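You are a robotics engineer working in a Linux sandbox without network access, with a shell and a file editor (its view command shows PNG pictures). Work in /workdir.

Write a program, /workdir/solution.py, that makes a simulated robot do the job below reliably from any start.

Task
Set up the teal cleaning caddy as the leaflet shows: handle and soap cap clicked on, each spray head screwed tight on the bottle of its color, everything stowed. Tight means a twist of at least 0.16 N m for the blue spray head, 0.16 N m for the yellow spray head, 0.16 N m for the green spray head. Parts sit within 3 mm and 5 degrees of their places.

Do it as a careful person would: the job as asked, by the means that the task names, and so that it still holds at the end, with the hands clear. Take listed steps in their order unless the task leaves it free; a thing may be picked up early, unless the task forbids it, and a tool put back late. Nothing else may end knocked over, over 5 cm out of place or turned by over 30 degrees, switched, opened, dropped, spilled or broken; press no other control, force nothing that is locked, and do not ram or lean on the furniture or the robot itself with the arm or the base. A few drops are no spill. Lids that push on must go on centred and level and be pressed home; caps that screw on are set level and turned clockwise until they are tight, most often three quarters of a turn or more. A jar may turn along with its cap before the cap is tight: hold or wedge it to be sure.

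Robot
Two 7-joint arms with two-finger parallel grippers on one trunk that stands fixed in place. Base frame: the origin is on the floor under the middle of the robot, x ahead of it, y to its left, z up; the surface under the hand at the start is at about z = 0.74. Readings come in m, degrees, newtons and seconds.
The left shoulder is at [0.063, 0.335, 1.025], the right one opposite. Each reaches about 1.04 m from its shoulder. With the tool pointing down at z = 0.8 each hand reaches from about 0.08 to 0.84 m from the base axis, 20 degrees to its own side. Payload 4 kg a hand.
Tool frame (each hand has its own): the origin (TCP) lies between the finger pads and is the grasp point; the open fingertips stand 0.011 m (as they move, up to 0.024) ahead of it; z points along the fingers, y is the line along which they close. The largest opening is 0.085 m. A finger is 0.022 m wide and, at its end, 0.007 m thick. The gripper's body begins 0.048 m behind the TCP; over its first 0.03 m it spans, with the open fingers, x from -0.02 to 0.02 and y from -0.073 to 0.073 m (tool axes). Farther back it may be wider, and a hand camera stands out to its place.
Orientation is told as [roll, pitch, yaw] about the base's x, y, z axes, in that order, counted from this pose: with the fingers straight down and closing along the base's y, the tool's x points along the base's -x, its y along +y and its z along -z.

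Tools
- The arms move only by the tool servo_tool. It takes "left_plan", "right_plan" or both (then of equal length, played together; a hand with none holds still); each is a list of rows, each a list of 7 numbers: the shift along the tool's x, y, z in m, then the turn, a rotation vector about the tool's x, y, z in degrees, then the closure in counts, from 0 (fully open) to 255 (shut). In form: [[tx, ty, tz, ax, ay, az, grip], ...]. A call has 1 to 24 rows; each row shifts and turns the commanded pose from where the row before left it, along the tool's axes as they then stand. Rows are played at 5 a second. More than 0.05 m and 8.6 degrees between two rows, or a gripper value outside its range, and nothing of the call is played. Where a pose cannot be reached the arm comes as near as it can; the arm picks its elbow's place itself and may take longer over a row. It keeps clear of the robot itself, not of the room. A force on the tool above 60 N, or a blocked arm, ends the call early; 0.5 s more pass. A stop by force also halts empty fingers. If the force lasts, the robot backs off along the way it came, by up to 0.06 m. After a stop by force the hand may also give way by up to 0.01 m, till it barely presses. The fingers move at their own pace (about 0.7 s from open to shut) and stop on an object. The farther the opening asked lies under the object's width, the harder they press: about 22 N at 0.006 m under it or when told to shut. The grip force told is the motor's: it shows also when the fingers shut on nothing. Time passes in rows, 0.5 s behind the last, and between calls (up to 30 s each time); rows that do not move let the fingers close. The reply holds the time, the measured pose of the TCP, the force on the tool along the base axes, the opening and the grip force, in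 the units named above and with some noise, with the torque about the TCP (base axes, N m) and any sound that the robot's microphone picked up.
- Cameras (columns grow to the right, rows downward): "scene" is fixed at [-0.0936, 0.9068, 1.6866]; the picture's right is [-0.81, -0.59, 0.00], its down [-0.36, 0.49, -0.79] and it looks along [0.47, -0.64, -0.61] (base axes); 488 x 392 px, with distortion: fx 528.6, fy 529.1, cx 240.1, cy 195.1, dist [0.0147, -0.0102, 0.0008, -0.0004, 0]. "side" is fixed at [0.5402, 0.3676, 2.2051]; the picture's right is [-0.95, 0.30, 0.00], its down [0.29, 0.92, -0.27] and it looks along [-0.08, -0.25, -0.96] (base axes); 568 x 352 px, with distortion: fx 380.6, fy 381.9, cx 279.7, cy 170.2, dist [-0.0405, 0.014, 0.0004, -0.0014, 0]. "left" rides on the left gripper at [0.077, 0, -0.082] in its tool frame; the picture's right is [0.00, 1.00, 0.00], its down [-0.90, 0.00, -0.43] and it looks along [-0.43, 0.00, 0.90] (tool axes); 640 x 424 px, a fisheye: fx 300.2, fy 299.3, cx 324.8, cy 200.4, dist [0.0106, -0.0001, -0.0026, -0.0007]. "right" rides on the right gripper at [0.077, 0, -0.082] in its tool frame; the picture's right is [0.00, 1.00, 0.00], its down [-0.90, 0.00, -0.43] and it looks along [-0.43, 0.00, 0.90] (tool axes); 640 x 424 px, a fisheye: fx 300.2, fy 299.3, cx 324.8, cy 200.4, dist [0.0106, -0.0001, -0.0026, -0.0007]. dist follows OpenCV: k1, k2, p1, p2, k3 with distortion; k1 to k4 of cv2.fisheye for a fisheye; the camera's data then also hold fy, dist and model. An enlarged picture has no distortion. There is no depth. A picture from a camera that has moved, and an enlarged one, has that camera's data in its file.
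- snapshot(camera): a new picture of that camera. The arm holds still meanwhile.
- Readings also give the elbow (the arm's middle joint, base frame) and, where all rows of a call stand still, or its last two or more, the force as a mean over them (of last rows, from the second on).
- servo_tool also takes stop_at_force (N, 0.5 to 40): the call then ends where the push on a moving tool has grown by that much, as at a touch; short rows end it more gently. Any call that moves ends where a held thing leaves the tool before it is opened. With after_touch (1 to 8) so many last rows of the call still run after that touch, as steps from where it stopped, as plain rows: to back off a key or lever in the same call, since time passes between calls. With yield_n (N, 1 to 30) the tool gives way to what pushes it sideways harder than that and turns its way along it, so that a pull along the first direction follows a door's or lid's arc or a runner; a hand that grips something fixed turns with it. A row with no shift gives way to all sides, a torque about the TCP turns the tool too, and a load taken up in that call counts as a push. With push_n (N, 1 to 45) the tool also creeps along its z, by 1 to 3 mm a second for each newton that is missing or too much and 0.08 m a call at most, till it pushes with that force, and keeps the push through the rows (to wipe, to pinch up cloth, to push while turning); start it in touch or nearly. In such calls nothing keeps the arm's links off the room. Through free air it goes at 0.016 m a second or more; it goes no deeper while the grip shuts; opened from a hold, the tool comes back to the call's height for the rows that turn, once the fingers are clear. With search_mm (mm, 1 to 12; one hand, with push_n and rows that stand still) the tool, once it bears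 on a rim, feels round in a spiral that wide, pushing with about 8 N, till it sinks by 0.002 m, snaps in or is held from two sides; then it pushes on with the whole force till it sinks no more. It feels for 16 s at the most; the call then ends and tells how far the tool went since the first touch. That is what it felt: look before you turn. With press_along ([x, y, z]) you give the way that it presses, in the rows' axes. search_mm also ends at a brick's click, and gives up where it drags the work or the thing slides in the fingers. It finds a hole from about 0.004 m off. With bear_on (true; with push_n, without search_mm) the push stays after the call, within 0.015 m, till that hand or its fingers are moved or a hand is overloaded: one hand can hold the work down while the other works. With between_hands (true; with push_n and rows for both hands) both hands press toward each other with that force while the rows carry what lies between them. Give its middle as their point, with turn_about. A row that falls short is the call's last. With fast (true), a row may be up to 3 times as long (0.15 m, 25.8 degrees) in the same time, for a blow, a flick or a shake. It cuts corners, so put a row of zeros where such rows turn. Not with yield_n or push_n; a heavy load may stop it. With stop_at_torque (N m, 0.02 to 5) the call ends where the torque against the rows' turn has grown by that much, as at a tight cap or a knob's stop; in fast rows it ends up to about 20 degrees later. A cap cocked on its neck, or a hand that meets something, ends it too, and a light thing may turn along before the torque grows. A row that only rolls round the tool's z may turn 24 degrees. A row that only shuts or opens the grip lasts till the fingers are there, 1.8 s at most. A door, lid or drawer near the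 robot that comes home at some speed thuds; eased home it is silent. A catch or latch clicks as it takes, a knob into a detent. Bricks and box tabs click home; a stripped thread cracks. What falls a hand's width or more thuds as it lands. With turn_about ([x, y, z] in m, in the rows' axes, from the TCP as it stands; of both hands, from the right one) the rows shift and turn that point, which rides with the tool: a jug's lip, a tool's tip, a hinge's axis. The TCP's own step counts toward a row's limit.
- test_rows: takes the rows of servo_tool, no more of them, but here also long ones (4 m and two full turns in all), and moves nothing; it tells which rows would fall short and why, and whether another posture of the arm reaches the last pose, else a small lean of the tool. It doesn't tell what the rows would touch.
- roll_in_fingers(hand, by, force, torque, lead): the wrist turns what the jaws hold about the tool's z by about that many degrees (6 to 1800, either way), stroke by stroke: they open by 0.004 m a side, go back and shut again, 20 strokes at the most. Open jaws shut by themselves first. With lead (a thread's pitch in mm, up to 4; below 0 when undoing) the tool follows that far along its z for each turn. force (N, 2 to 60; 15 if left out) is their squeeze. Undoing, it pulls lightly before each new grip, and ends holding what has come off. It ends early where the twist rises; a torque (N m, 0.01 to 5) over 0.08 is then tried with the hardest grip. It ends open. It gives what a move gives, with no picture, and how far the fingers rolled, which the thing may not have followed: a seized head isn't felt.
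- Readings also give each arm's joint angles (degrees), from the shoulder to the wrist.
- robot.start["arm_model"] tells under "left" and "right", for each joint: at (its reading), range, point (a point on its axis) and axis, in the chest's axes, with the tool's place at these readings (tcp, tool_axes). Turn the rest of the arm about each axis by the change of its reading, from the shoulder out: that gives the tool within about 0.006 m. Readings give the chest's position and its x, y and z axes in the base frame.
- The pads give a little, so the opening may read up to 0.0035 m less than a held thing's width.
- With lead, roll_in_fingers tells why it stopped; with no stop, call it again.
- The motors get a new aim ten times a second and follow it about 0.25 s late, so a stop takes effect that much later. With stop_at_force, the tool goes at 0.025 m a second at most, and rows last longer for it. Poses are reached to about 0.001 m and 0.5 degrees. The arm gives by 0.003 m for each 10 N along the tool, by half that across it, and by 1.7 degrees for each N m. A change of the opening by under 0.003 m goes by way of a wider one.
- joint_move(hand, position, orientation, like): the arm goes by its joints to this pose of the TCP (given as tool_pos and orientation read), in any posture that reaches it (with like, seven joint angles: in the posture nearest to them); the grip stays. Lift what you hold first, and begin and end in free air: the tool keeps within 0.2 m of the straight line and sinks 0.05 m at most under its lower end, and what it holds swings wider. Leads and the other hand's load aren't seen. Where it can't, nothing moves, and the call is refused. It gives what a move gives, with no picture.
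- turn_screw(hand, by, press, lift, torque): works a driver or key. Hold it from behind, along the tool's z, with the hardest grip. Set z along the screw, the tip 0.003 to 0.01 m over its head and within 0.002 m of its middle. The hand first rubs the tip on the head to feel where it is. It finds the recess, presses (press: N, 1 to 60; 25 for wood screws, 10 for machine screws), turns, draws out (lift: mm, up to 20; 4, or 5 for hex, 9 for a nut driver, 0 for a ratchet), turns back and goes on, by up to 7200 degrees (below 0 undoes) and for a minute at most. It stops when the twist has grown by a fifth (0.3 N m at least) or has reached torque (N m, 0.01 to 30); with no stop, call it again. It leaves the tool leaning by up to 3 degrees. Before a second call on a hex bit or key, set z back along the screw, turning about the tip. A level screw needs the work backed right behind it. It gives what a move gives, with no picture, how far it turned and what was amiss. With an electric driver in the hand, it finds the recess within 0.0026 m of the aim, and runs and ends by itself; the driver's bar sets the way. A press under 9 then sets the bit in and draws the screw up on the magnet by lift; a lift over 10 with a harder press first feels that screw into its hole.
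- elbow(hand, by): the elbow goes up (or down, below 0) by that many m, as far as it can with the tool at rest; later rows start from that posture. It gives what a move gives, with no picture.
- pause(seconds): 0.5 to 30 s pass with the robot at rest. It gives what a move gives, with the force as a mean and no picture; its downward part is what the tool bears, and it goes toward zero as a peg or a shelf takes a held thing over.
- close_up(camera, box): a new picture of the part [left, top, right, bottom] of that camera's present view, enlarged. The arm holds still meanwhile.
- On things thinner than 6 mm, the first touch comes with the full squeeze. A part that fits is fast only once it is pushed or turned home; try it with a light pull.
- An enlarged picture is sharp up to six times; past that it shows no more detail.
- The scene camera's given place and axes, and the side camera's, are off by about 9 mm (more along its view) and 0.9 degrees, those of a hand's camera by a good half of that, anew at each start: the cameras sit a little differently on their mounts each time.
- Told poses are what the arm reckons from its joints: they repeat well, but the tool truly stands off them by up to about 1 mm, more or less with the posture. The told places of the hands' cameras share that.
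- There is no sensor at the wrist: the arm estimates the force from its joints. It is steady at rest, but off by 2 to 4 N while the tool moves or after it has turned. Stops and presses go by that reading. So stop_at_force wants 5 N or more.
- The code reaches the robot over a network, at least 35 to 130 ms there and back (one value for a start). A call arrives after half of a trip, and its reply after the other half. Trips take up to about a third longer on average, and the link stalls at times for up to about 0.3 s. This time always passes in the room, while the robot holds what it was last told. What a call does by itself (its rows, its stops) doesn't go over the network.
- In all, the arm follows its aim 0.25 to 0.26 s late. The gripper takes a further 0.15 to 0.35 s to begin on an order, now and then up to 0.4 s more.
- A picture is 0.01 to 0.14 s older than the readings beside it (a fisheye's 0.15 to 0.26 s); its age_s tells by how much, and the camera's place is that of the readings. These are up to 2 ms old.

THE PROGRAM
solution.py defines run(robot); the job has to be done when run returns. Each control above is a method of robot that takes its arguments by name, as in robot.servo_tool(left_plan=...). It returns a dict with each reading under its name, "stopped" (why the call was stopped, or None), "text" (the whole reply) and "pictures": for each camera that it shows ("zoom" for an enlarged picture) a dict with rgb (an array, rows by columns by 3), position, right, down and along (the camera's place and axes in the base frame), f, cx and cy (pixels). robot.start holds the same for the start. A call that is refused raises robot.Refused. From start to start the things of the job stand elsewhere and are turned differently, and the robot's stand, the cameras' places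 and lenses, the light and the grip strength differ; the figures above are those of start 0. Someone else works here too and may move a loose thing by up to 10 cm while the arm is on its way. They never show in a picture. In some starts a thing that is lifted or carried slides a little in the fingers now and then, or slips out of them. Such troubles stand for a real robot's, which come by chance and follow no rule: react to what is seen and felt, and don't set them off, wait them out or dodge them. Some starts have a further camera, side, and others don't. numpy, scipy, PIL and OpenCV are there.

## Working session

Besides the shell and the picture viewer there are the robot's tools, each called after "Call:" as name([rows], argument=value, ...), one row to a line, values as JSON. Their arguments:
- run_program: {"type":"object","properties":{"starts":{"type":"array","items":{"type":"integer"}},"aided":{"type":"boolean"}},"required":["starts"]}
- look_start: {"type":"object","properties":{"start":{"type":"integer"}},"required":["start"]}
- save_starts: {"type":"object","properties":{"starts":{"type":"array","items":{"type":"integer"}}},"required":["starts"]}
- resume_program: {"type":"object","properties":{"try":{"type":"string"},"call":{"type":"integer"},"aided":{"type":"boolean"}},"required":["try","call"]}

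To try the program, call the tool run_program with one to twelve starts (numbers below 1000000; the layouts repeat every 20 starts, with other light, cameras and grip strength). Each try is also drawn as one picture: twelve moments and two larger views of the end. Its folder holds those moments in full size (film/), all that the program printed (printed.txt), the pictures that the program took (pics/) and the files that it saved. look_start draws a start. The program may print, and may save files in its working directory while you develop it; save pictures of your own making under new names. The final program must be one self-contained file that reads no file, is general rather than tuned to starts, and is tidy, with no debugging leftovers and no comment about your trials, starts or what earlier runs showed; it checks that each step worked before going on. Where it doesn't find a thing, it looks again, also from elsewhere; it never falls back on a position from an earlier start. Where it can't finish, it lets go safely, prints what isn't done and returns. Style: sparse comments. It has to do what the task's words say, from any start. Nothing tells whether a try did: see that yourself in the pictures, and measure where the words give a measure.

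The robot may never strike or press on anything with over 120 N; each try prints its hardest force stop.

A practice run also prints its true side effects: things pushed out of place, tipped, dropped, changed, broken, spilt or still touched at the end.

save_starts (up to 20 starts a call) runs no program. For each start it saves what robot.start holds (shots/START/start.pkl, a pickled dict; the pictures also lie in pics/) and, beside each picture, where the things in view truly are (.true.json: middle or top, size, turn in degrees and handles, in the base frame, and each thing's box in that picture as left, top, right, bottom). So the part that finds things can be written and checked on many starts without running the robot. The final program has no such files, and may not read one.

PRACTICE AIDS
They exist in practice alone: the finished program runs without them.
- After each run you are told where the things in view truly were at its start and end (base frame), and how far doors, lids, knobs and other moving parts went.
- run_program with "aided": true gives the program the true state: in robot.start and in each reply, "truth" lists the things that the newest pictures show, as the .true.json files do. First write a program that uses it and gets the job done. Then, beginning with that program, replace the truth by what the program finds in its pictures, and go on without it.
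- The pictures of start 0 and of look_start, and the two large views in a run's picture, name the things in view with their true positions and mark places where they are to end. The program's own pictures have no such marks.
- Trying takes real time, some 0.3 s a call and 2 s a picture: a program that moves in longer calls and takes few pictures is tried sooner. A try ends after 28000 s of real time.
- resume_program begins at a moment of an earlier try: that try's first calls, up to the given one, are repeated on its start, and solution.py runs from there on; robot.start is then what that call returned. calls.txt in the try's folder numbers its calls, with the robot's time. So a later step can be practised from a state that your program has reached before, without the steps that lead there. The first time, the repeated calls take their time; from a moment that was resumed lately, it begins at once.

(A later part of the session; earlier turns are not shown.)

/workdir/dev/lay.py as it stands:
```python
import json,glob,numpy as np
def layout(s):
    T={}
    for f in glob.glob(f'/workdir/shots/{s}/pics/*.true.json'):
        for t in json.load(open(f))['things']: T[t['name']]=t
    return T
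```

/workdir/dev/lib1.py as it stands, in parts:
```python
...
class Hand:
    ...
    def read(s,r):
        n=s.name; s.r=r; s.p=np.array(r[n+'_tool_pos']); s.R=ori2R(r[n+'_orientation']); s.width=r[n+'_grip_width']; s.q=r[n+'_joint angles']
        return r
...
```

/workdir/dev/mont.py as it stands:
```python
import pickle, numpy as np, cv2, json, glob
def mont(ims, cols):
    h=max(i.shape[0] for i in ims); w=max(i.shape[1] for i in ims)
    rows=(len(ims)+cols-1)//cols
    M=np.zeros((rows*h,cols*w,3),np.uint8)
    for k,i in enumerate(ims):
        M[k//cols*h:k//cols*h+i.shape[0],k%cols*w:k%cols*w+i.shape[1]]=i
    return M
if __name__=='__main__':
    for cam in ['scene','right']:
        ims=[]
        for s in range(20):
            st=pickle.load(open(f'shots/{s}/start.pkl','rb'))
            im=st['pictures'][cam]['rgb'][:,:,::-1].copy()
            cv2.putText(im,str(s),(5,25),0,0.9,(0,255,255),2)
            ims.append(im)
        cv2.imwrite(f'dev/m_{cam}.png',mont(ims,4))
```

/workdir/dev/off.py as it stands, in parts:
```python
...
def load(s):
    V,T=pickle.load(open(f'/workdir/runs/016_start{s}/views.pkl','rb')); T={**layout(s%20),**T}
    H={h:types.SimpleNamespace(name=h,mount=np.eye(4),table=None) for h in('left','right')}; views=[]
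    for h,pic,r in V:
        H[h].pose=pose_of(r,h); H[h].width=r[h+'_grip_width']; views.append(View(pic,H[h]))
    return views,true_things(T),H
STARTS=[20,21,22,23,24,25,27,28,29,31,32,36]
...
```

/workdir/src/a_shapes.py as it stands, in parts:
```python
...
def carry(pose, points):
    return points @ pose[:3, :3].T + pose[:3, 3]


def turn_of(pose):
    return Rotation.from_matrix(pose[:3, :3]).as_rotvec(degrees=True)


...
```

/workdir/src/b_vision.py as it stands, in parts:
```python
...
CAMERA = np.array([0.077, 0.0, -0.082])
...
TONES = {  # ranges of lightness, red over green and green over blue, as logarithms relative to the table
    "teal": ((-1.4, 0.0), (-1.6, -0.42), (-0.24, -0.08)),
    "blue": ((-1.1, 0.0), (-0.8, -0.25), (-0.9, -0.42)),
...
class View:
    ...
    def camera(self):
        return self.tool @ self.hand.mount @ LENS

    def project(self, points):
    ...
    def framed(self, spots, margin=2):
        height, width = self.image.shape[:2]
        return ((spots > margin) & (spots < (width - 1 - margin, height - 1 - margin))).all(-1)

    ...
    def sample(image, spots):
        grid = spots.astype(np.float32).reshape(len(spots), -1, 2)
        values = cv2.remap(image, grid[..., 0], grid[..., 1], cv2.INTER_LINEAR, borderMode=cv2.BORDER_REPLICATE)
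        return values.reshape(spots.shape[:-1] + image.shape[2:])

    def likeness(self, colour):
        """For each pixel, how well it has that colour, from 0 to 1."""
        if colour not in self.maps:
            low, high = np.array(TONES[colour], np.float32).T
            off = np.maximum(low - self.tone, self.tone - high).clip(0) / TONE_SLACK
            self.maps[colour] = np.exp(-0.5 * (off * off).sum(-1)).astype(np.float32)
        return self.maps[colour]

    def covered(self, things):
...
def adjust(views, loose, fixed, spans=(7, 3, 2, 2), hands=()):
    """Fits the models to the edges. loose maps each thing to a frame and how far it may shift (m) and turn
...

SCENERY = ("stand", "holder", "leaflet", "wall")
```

```bash
cd /workdir && python3 - <<'E'
s=open('src/b_vision.py').read()
s=s.replace('    "teal": ((-1.4','    "table": ((-0.4, 0.4), (-0.015, 0.015), (-0.03, 0.03)),\n    "teal": ((-1.4')
s=s.replace('''

SCENERY =''','''

def table_top(views):
    """The corners of the table's top."""
    cell, origin = 0.01, np.array([0.1, -1.1])
    grid = np.stack(np.meshgrid(np.arange(120), np.arange(220)), -1) * cell + origin
    points = np.concatenate([grid, np.full(grid.shape[:2] + (1,), TABLE)], -1)
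    seen = total = 0
    for view in views:
        pixels = view.project(points)
        weight = view.framed(pixels) * (1 - view.sample(view.covered([]).astype(np.float32), pixels))
        weight /= norm(points - view.camera[:3, 3], axis=2) ** 2
        seen, total = seen + weight * view.sample(view.likeness("table"), pixels), total + weight
    mask = cv2.morphologyEx((seen > 0.55 * total + 0.2).astype(np.uint8), cv2.MORPH_OPEN, np.ones((5, 5), np.uint8))
    table_top.m = seen / (total + 0.3), mask
    return cv2.boxPoints(cv2.minAreaRect(cv2.findNonZero(mask))) * cell + origin


SCENERY =''')
open('src/b_vision.py','w').write(s)
E
cat > dev/t9.py <<'E'
from off import *
np.set_printoptions(linewidth=200,suppress=True)
ims=[];cal=pickle.load(open('dev/cal.pkl','rb'))
for s in STARTS:
    V,T,H=load(s); hands=list(H.values())
    adjust(V[:4],{},[],(8,4,3),hands)
    c=table_top(V); a,m=table_top.m; im=np.dstack([a*255,a*255,m*255]).astype(np.uint8)
    cv2.polylines(im,[((c-[.1,-1.1])*100).round().astype(int)],True,(0,255,0)); ims.append(im)
    print(s,c.round(2).tolist(),*[np.r_[(carry(h.mount,CAMERA)-carry(cal[s][0][h.name],CAMERA))*1000,turn_of(h.mount@inv(cal[s][0][h.name]))].round(1) for h in hands])
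cv2.imwrite('dev/t.png',mont(ims,12))
E
python3 dev/t9.py
```

```text
20 [[0.35, -0.65], [0.94, -0.65], [0.94, 0.57], [0.35, 0.57]] [-0.5  0.7 -0.7  0.3  0.4  0.2] [-0.  -0.   1.1  0.   0.  -0. ]
21 [[0.4, -0.64], [0.99, -0.64], [0.99, 0.57], [0.4, 0.57]] [-0.5 -0.3 -0.7 -0.1  0.3 -0.1] [ 0.2 -0.3  0.  -0.1 -0.1 -0.1]
22 [[0.3, 0.57], [0.3, -0.65], [0.89, -0.65], [0.89, 0.57]] [ 0.5  0.8 10.  -0.1 -0.4  0.5] [ 4.1  1.8 -0.9  0.9  0.2 -0.6]
23 [[0.35, -0.59], [0.94, -0.59], [0.94, 0.62], [0.35, 0.62]] [-0.2 -0.6  0.4 -0.1  0.2 -0.2] [-0.2 -0.3  0.2  0.1  0.2 -0.2]
24 [[0.3, 0.68], [0.3, -0.55], [0.9, -0.55], [0.9, 0.68]] [ 0.4 -1.3  3.8 -0.3 -0.3 -0.4] [-0.8  0.3 -7.4 -0.2  0.6  0.3]
25 [[0.35, -0.6], [0.96, -0.6], [0.96, 0.63], [0.35, 0.63]] [ 0.3 -0.5  1.3 -0.1 -0.3 -0.2] [-0.1 -0.6 -8.6  0.3 -0.  -0.5]
27 [[0.4, -0.55], [1.0, -0.55], [1.0, 0.67], [0.4, 0.67]] [-0.   0.3  0.1  0.1 -0.   0.1] [ 5.1 -2.6 -6.2  0.2 -0.1 -0.2]
28 [[0.45, -0.6], [1.05, -0.6], [1.05, 0.62], [0.45, 0.62]] [-1.2 -0.4 -1.4 -0.2  0.9 -0. ] [ 0.3  0.1 -0.   0.  -0.3  0.1]
29 [[0.3, -0.69], [0.9, -0.69], [0.9, 0.52], [0.3, 0.52]] [-0.4  0.2 -0.2  0.1  0.4  0.1] [-0.1 -0.4 -0.5  0.   0.1 -0.2]
31 [[0.35, -0.49], [0.94, -0.49], [0.94, 0.72], [0.35, 0.72]] [-0.4 -0.2  0.1  0.   0.4 -0.1] [-0.1 -0.2 -0.5  0.   0.1 -0.1]
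32 [[0.3, -0.55], [0.89, -0.55], [0.89, 0.67], [0.3, 0.67]] [-0.1  0.8  2.9  0.   0.1  0.4] [ 0.   0.2  0.1  0.1 -0.   0. ]
36 [[0.4, -0.55], [1.0, -0.55], [1.0, 0.67], [0.4, 0.67]] [-0.2  0.4 -0.3  0.2  0.2  0.1] [-5.  -3.5  3.7 -0.7  0.3 -0.2]
```

View /workdir/dev/t.png

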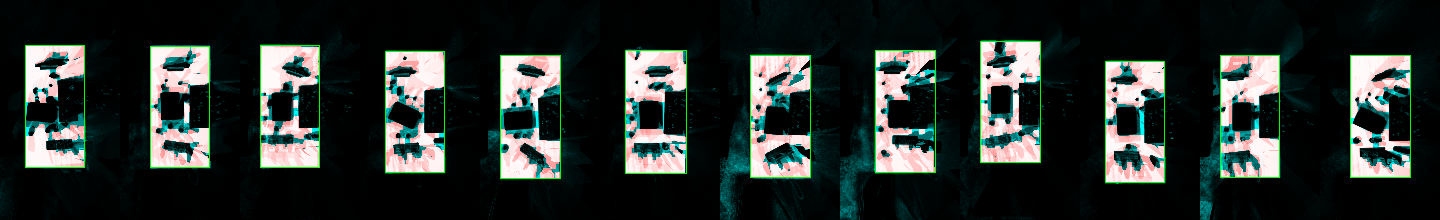

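```bash
cd /workdir; ls; ls src dev runs; cat src/a_shapes.py
```

```text
dev
pics
runs
shots
solution.py
src
start0
dev:
cal.pkl
e1.py
e2.py
fing.py
geo.py
geo2.pkl
geo5.pkl
geo5.py
last.sh
lay.py
lib0.py
lib1.py
m_right.png
m_scene.png
mont.py
off.py
prof.py
prof2.py
rect.py
sheet.py
t.png
t1.py
t2.py
t3.py
t4.py
t5.py
t6.py
t7.py
t8.py
t9.py
tones.pkl

runs:
002_start0
003_start0
003_start1
003_start10
003_start11
003_start2
003_start3
003_start4
003_start5
003_start6
003_start7
003_start8
003_start9
004_start0
005_start2
006_start2
007_start2
008_start2
009_start2
010_start2
011_start2
012_start2
013_start2
014_start5
015_start5
016_start20
016_start21
016_start22
016_start23
016_start24
016_start25
016_start27
016_start28
016_start29
016_start31
016_start32
016_start36

src:
a_shapes.py
b_vision.py
"""Sets up the cleaning caddy as its leaflet shows.

Everything on the table is modelled as a few convex, coloured pieces. The same models serve to find
things in the hand cameras' pictures, to measure them, and to keep the hands and their loads clear.
"""
import functools
import itertools

import cv2
import numpy as np
from scipy.spatial import ConvexHull
from scipy.spatial.transform import Rotation

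TABLE = 0.74
UP = np.array([0.0, 0.0, 1.0])
norm, inv = np.linalg.norm, np.linalg.inv


# ---------------------------------------------------------------- poses (4 x 4, metres and degrees)

def frame(position=(0, 0, 0), turn=(0, 0, 0)):
    pose = np.eye(4)
    pose[:3, :3] = Rotation.from_rotvec(turn, degrees=True).as_matrix()
    pose[:3, 3] = position
    return pose


def spin(angle):
    return frame(turn=(0, 0, angle))


def raised(pose, by):
    return frame(UP * by) @ pose


def turned(pose, turn, about):
    return frame(about, turn) @ frame(-np.asarray(about)) @ pose


def carry(pose, points):
    return points @ pose[:3, :3].T + pose[:3, 3]


def turn_of(pose):
    return Rotation.from_matrix(pose[:3, :3]).as_rotvec(degrees=True)


def yaw_of(pose):
    return np.degrees(np.arctan2(pose[1, 0], pose[0, 0]))


def unit(v):
    return v / (norm(v, axis=-1, keepdims=True) + 1e-12)


def angle_between(a, b):
    return np.degrees(np.arccos(np.clip(unit(a) @ unit(b), -1, 1)))


def wrap(angle):
    return (angle + 180) % 360 - 180


DOWN = frame(turn=(0, 180, 0))


# ---------------------------------------------------------------- shapes (given in mm)

def lathe(*rings, at=(0, 0), sides=28):
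    around = np.linspace(0, 2 * np.pi, sides, endpoint=False)
    return [(at[0] + r * np.cos(a), at[1] + r * np.sin(a), z) for z, r in rings for a in around]


def block(x, y, z, bevel=0):
    spans = [(-s, s) if np.isscalar(s) else s for s in (x, y, z)]
    inset = [[(lo + bevel * (i != k), hi - bevel * (i != k)) for i, (lo, hi) in enumerate(spans)] for k in range(3)]
    return list({corner for box in inset for corner in itertools.product(*box)})


def plate(half, *outline):
    return [(x, y, z) for x, z in outline for y in (-half, half)]


def mirrored(corners, axis=0):
    return [tuple(-v if i == axis else v for i, v in enumerate(c)) for c in corners]


class Piece:
    """A convex piece. A rough one hides and blocks things, but its outline isn't measured."""

    def __init__(self, colour, corners, rough=False):
        self.colour, self.rough = colour, rough
        self.corners = np.array(corners, float) / 1000
        self.hull = ConvexHull(self.corners)
        planes = np.unique(self.hull.equations.round(7), axis=0)
        self.normals, self.offsets = planes[:, :3], planes[:, 3]
        self.low, self.high = self.corners.min(0), self.corners.max(0)

    def distance(self, points):
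        return (points @ self.normals.T + self.offsets).max(1)

    def hit(self, origin, rays):
        slope = rays @ self.normals.T
        with np.errstate(divide="ignore", invalid="ignore"):
            along = -(self.normals @ origin + self.offsets) / slope
        enter = np.where(slope < 0, along, 0).max(1)
        leave = np.where(slope > 0, along, np.inf).min(1)
        return np.where(enter < leave, enter, np.inf)

    def scatter(self, spacing, rng):
        facets = self.corners[self.hull.simplices]
        area = norm(np.cross(facets[:, 1] - facets[:, 0], facets[:, 2] - facets[:, 0]), axis=1) / 2
        pick = rng.choice(len(area), int(area.sum() / spacing ** 2) + 8, p=area / area.sum())
        return np.einsum("ij,ijk->ik", rng.dirichlet([1, 1, 1], len(pick)), facets[pick]), self.hull.equations[pick, :3]


class Shape:
    """Pieces, and points spread over their outside. The shape repeats after a turn by repeat degrees about
    its z (0 if it is round). Marks are the rims of dark openings in a level face."""

    def __init__(self, *pieces, repeat=0, spacing=0.004, marks=None):
        self.pieces, self.repeat, self.marks = pieces, repeat, marks
        self.corners = np.concatenate([p.corners for p in pieces])
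        self.middle = (self.corners.min(0) + self.corners.max(0)) / 2
        self.radius = norm(self.corners - self.middle, axis=1).max()
        self.top = self.corners[:, 2].max()
        rng = np.random.default_rng(0)
        points, normals = zip(*[p.scatter(spacing, rng) for p in pieces])
        owner = np.concatenate([np.full(len(p), i) for i, p in enumerate(points)])
        points, normals = np.concatenate(points), np.concatenate(normals)
        outside = rng.permutation(np.flatnonzero(self.distance(points + 0.001 * normals) > 0.0003))
        self.points, self.normals, self.owner = points[outside], normals[outside], owner[outside]
        self.skin = np.concatenate([self.points, self.corners])
        colours = np.array([p.colour for p in pieces])[self.owner]
        self.patches = {c: np.flatnonzero(colours == c) for c in sorted(set(colours) - {"clear"})}

    def distance(self, points):
        return np.min([p.distance(points) for p in self.pieces], axis=0)


ROUND_WELLS = {"blue bottle": (-82, 47, 28), "yellow bottle": (0, 47, 28), "green bottle": (82, 47, 28),
               "soap": (16, -50, 19.5), "bag roll": (63, -50, 18.5), "brush": (108, -50, 15.5)}
SQUARE_WELLS = {"dryer box": (-90, -50, 36.5, 16.5), "eraser": (-30, -50, 13.5, 26.5), "handle": (0, 0, 131, 3.4)}
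DECK, FLOOR = 0.040, 0.004


def well_rims():
    """Points on the wells' rims, and the way from each into its well."""
    points, inward = [], []
    for x, y, r in ROUND_WELLS.values():
        for a in np.linspace(0, 2 * np.pi, int(r * 1.4), endpoint=False):
            points.append((x + r * np.cos(a), y + r * np.sin(a)))
            inward.append((-np.cos(a), -np.sin(a), 0))
    for x, y, w, h in SQUARE_WELLS.values():
        for nx, ny in ((0, 1), (0, -1), (1, 0), (-1, 0)):
            for t in np.linspace(-0.85, 0.85, int((w if ny else h) / 3.5)):
                points.append((x + w * (nx + abs(ny) * t), y + h * (ny + abs(nx) * t)))
                inward.append((-nx, -ny, 0))
    return np.c_[np.array(points) / 1000, np.full(len(points), DECK)], np.array(inward)


def caddy_shape():
    side = block(125, (87, 90), (50, 60), 1) + block(125, (86, 89), (0, 5), 1)
    end = block((132, 135), 80, (50, 60), 1) + block((131, 134), 80, (0, 5), 1)
    posts = [Piece("teal", lathe((0, 6), (60, 6), at=(x, y), sides=8), True) for x in (-128, 128) for y in (-83, 83)]
    walls = [Piece("teal", c) for c in (side, mirrored(side, 1), end, mirrored(end))]
    return Shape(*walls, *posts, Piece("teal", block(132, 87, (0, 39.9))), repeat=360, spacing=0.008,
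                 marks=well_rims())


def handle_shape():
    foot = plate(2, (129, 0), (131, 5), (131, 56), (128, 60), (75, 98))
    neck = plate(2, (75, 98), (69, 106), (67, 114))
    post = plate(2, (44, 114), (67, 114), (62, 148), (58, 156), (48, 161), (44, 161))
    return Shape(Piece("teal", foot + mirrored(foot)), Piece("teal", neck + mirrored(neck)), Piece("teal", post),
                 Piece("teal", mirrored(post)), Piece("teal", block(48, 7, (142, 161), 2.5)), repeat=180,
                 spacing=0.006)


def bottle_shape(colour):
    return Shape(Piece("white", lathe((0, 24), (2, 26), (40, 26))), Piece(colour, lathe((40, 26.3), (53.5, 26.3))),
                 Piece("white", lathe((53.5, 26.3), (72.7, 26.3))), Piece(colour, lathe((72.7, 26.3), (86.3, 26.3))),
                 Piece("white", lathe((86.3, 26), (93, 26), (101, 23.5), (118, 13.5))),
                 Piece("white", lathe((118, 13.5), (136, 13.5))))


def head_shape(colour):
    """The origin is the middle of the collar's lower rim; the nozzle points along -x."""
    hood = plate(9.7, (-41, 38), (-41, 55), (-38, 56), (3, 59.8), (24, 57.2), (27, 54.5), (26, 51), (14, 35), (-16, 35))
    hood += plate(8.3, (-38, 57.3), (3, 61), (23, 58.5))
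    return Shape(Piece(colour, lathe((0, 17), (17, 17), (19, 15))),
                 Piece(colour, plate(9.7, (-13, 19), (13, 19), (14, 35), (-16, 35))), Piece(colour, hood),
                 Piece("white", block((-53, -41), 6.5, (40, 53), 1.5)),
                 Piece("white", plate(5.5, (-34, 37), (-25, 37), (-29, 10), (-39, -12), (-43, -11)), True),
                 Piece("clear", lathe((0, 2), sides=6) + lathe((-100, 2), at=(-6, 0), sides=6), True), repeat=360)


def stand_shape():
    post = block(15, (109, 125), (0, 120))
    return Shape(*[Piece("wood", c, True) for c in (block(45, 125, (0, 8)), block(20, 125, (112, 119.5)), post,
                                                    mirrored(post, 1))], spacing=0.012)


def leaflet_shape():
    board = [(x, y + d, z) for x in (-210, 210) for y, z in ((-96, 1), (0, 265)) for d in (0, 3)]
    return Shape(Piece("white", board), repeat=360, spacing=0.02)


COLOURS = ("blue", "yellow", "green")
SHAPES = {
    "caddy": caddy_shape(),
    "leaflet": leaflet_shape(),
    "handle": handle_shape(),
    **{f"{c} head": head_shape(c) for c in COLOURS},
    **{f"{c} bottle": bottle_shape(c) for c in COLOURS},
    "dryer box": Shape(Piece("purple", block(35, 15, (0, 100), 0.4)), repeat=180),
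    "soap": Shape(Piece("orange", lathe((0, 16), (2, 18), (29, 18))), Piece("cream", lathe((29, 18.3), (69, 18.3))),
                  Piece("orange", lathe((69, 18), (76, 18), (81, 16), (90, 9))),
                  Piece("orange", lathe((90, 9), (101, 9), (102, 8)))),
    "bag roll": Shape(Piece("black", lathe((0, 14.5), (2.5, 17), (31, 17))),
                      Piece("white", lathe((31, 17.3), (62, 17.3))),
                      Piece("black", lathe((62, 16.8), (92, 16.8), (95, 14)))),
    "eraser": Shape(Piece("white", block(12, 25, (0, 95), 1.7)), repeat=180),
    "brush": Shape(Piece("wood", lathe((0, 12.5), (2, 14), (38, 14), (52, 11))),
                   Piece("wood", lathe((52, 11), (66, 17), (76, 17))),
                   Piece("bristle", lathe((76, 15), (98, 17.2)), True)),
    "soap cap": Shape(Piece("brown", lathe((0, 13), (18.5, 13), (20, 11.5))), spacing=0.0025),
    "stand": stand_shape(),
    "holder": Shape(Piece("wood", block(80, 32, (0, 5.5)), True), Piece("wood", block(80, 14, (0, 36)), True),
                    spacing=0.012),
}


def finger_reach(width):
    """How far the fingertips stand ahead of the TCP."""
    return np.sqrt(0.0575 ** 2 - (width / 2 - 0.0055) ** 2) - 0.033


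@functools.lru_cache(maxsize=None)
def gripper_shape(opening):
    """The hand in its tool frame, open by that many mm."""
    h, tip = opening / 2, 1000 * finger_reach(opening / 1000)
    corner = [(6 + 5 * np.sin(a), 5 - 5 * np.cos(a)) for a in np.linspace(0, np.pi / 2, 5)] + [(11, 37)]
    pad = [(x, y, tip - behind) for y in (h, h + 7) for w, behind in corner for x in (-w, w)]
    back = block(7, (h + 7, h + 7.5), (tip - 6, tip - 5)) + block(7, (h + 3, h + 17), (tip - 38, tip - 37))
    knuckle = block(14, (h + 1, h + 18), (tip - 40, tip - 38)) + block(10, (h + 22, h + 32), (tip - 56, tip - 45))
    link = block(20, (h + 2, h + 14), (tip - 50, tip - 39)) + block(20, (7, 20), (-82, -72))
    outer = block(10, (h + 20, h + 32), (tip - 56, tip - 50)) + block(10, (30, 62 + h / 7), (-92, -62 - h / 2))
    finger = [(pad, False), (back, True), (knuckle, True), (link, True), (outer, True)]
    body = [block(20, 38, (-80, -63)) + block(37, 42, (-140, -85)), lathe((-140, 46), (-340, 46), sides=10),
            block((78, 104), 19, (-116, -86)), block((40, 85), 14, (-150, -110))]
    return Shape(*[Piece("black", c, rough) for corners, rough in finger for c in (corners, mirrored(corners, 1))],
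                 *[Piece("black", c, True) for c in body], spacing=0.007)


class Thing:
    def __init__(self, name, pose, shape=None):
        self.name, self.pose, self.shape = name, pose, shape or SHAPES[name]

    @property
    def place(self):
        return self.pose[:3, 3]

    @property
    def middle(self):
        return carry(self.pose, self.shape.middle)

    @property
    def tilt(self):
        return angle_between(self.pose[:3, 2], UP)


def cast(origin, targets, things):
    """The first piece on each ray from origin through targets, with its distance and its thing."""
    rays = unit(targets - origin)
    depth = np.full(len(rays), np.inf)
    pieces, owners = np.full(len(rays), None), np.full(len(rays), None)
    for thing in things:
        to = thing.middle - origin
        near = np.flatnonzero(norm(to - np.maximum(rays @ to, 0)[:, None] * rays, axis=1) < thing.shape.radius)
        if len(near):
            start, local = carry(inv(thing.pose), origin), rays[near] @ thing.pose[:3, :3]
            for piece in thing.shape.pieces:
                along = piece.hit(start, local)
                first = along < depth[near]
                depth[near[first]], pieces[near[first]], owners[near[first]] = along[first], piece, thing
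    return depth, pieces, owners


def clearance(points, things, enough):
    """The least distance from the points to the things and to the table, up to enough."""
    least = min(enough, points[:, 2].min() - TABLE)
    for thing in things:
        near = points[norm(points - thing.middle, axis=1) < thing.shape.radius + enough]
        if len(near):
            near = carry(inv(thing.pose), near)
            for piece in thing.shape.pieces:
                close = near[((near > piece.low - enough) & (near < piece.high + enough)).all(1)]
                if len(close):
                    least = min(least, piece.distance(close).min())
    return least
```

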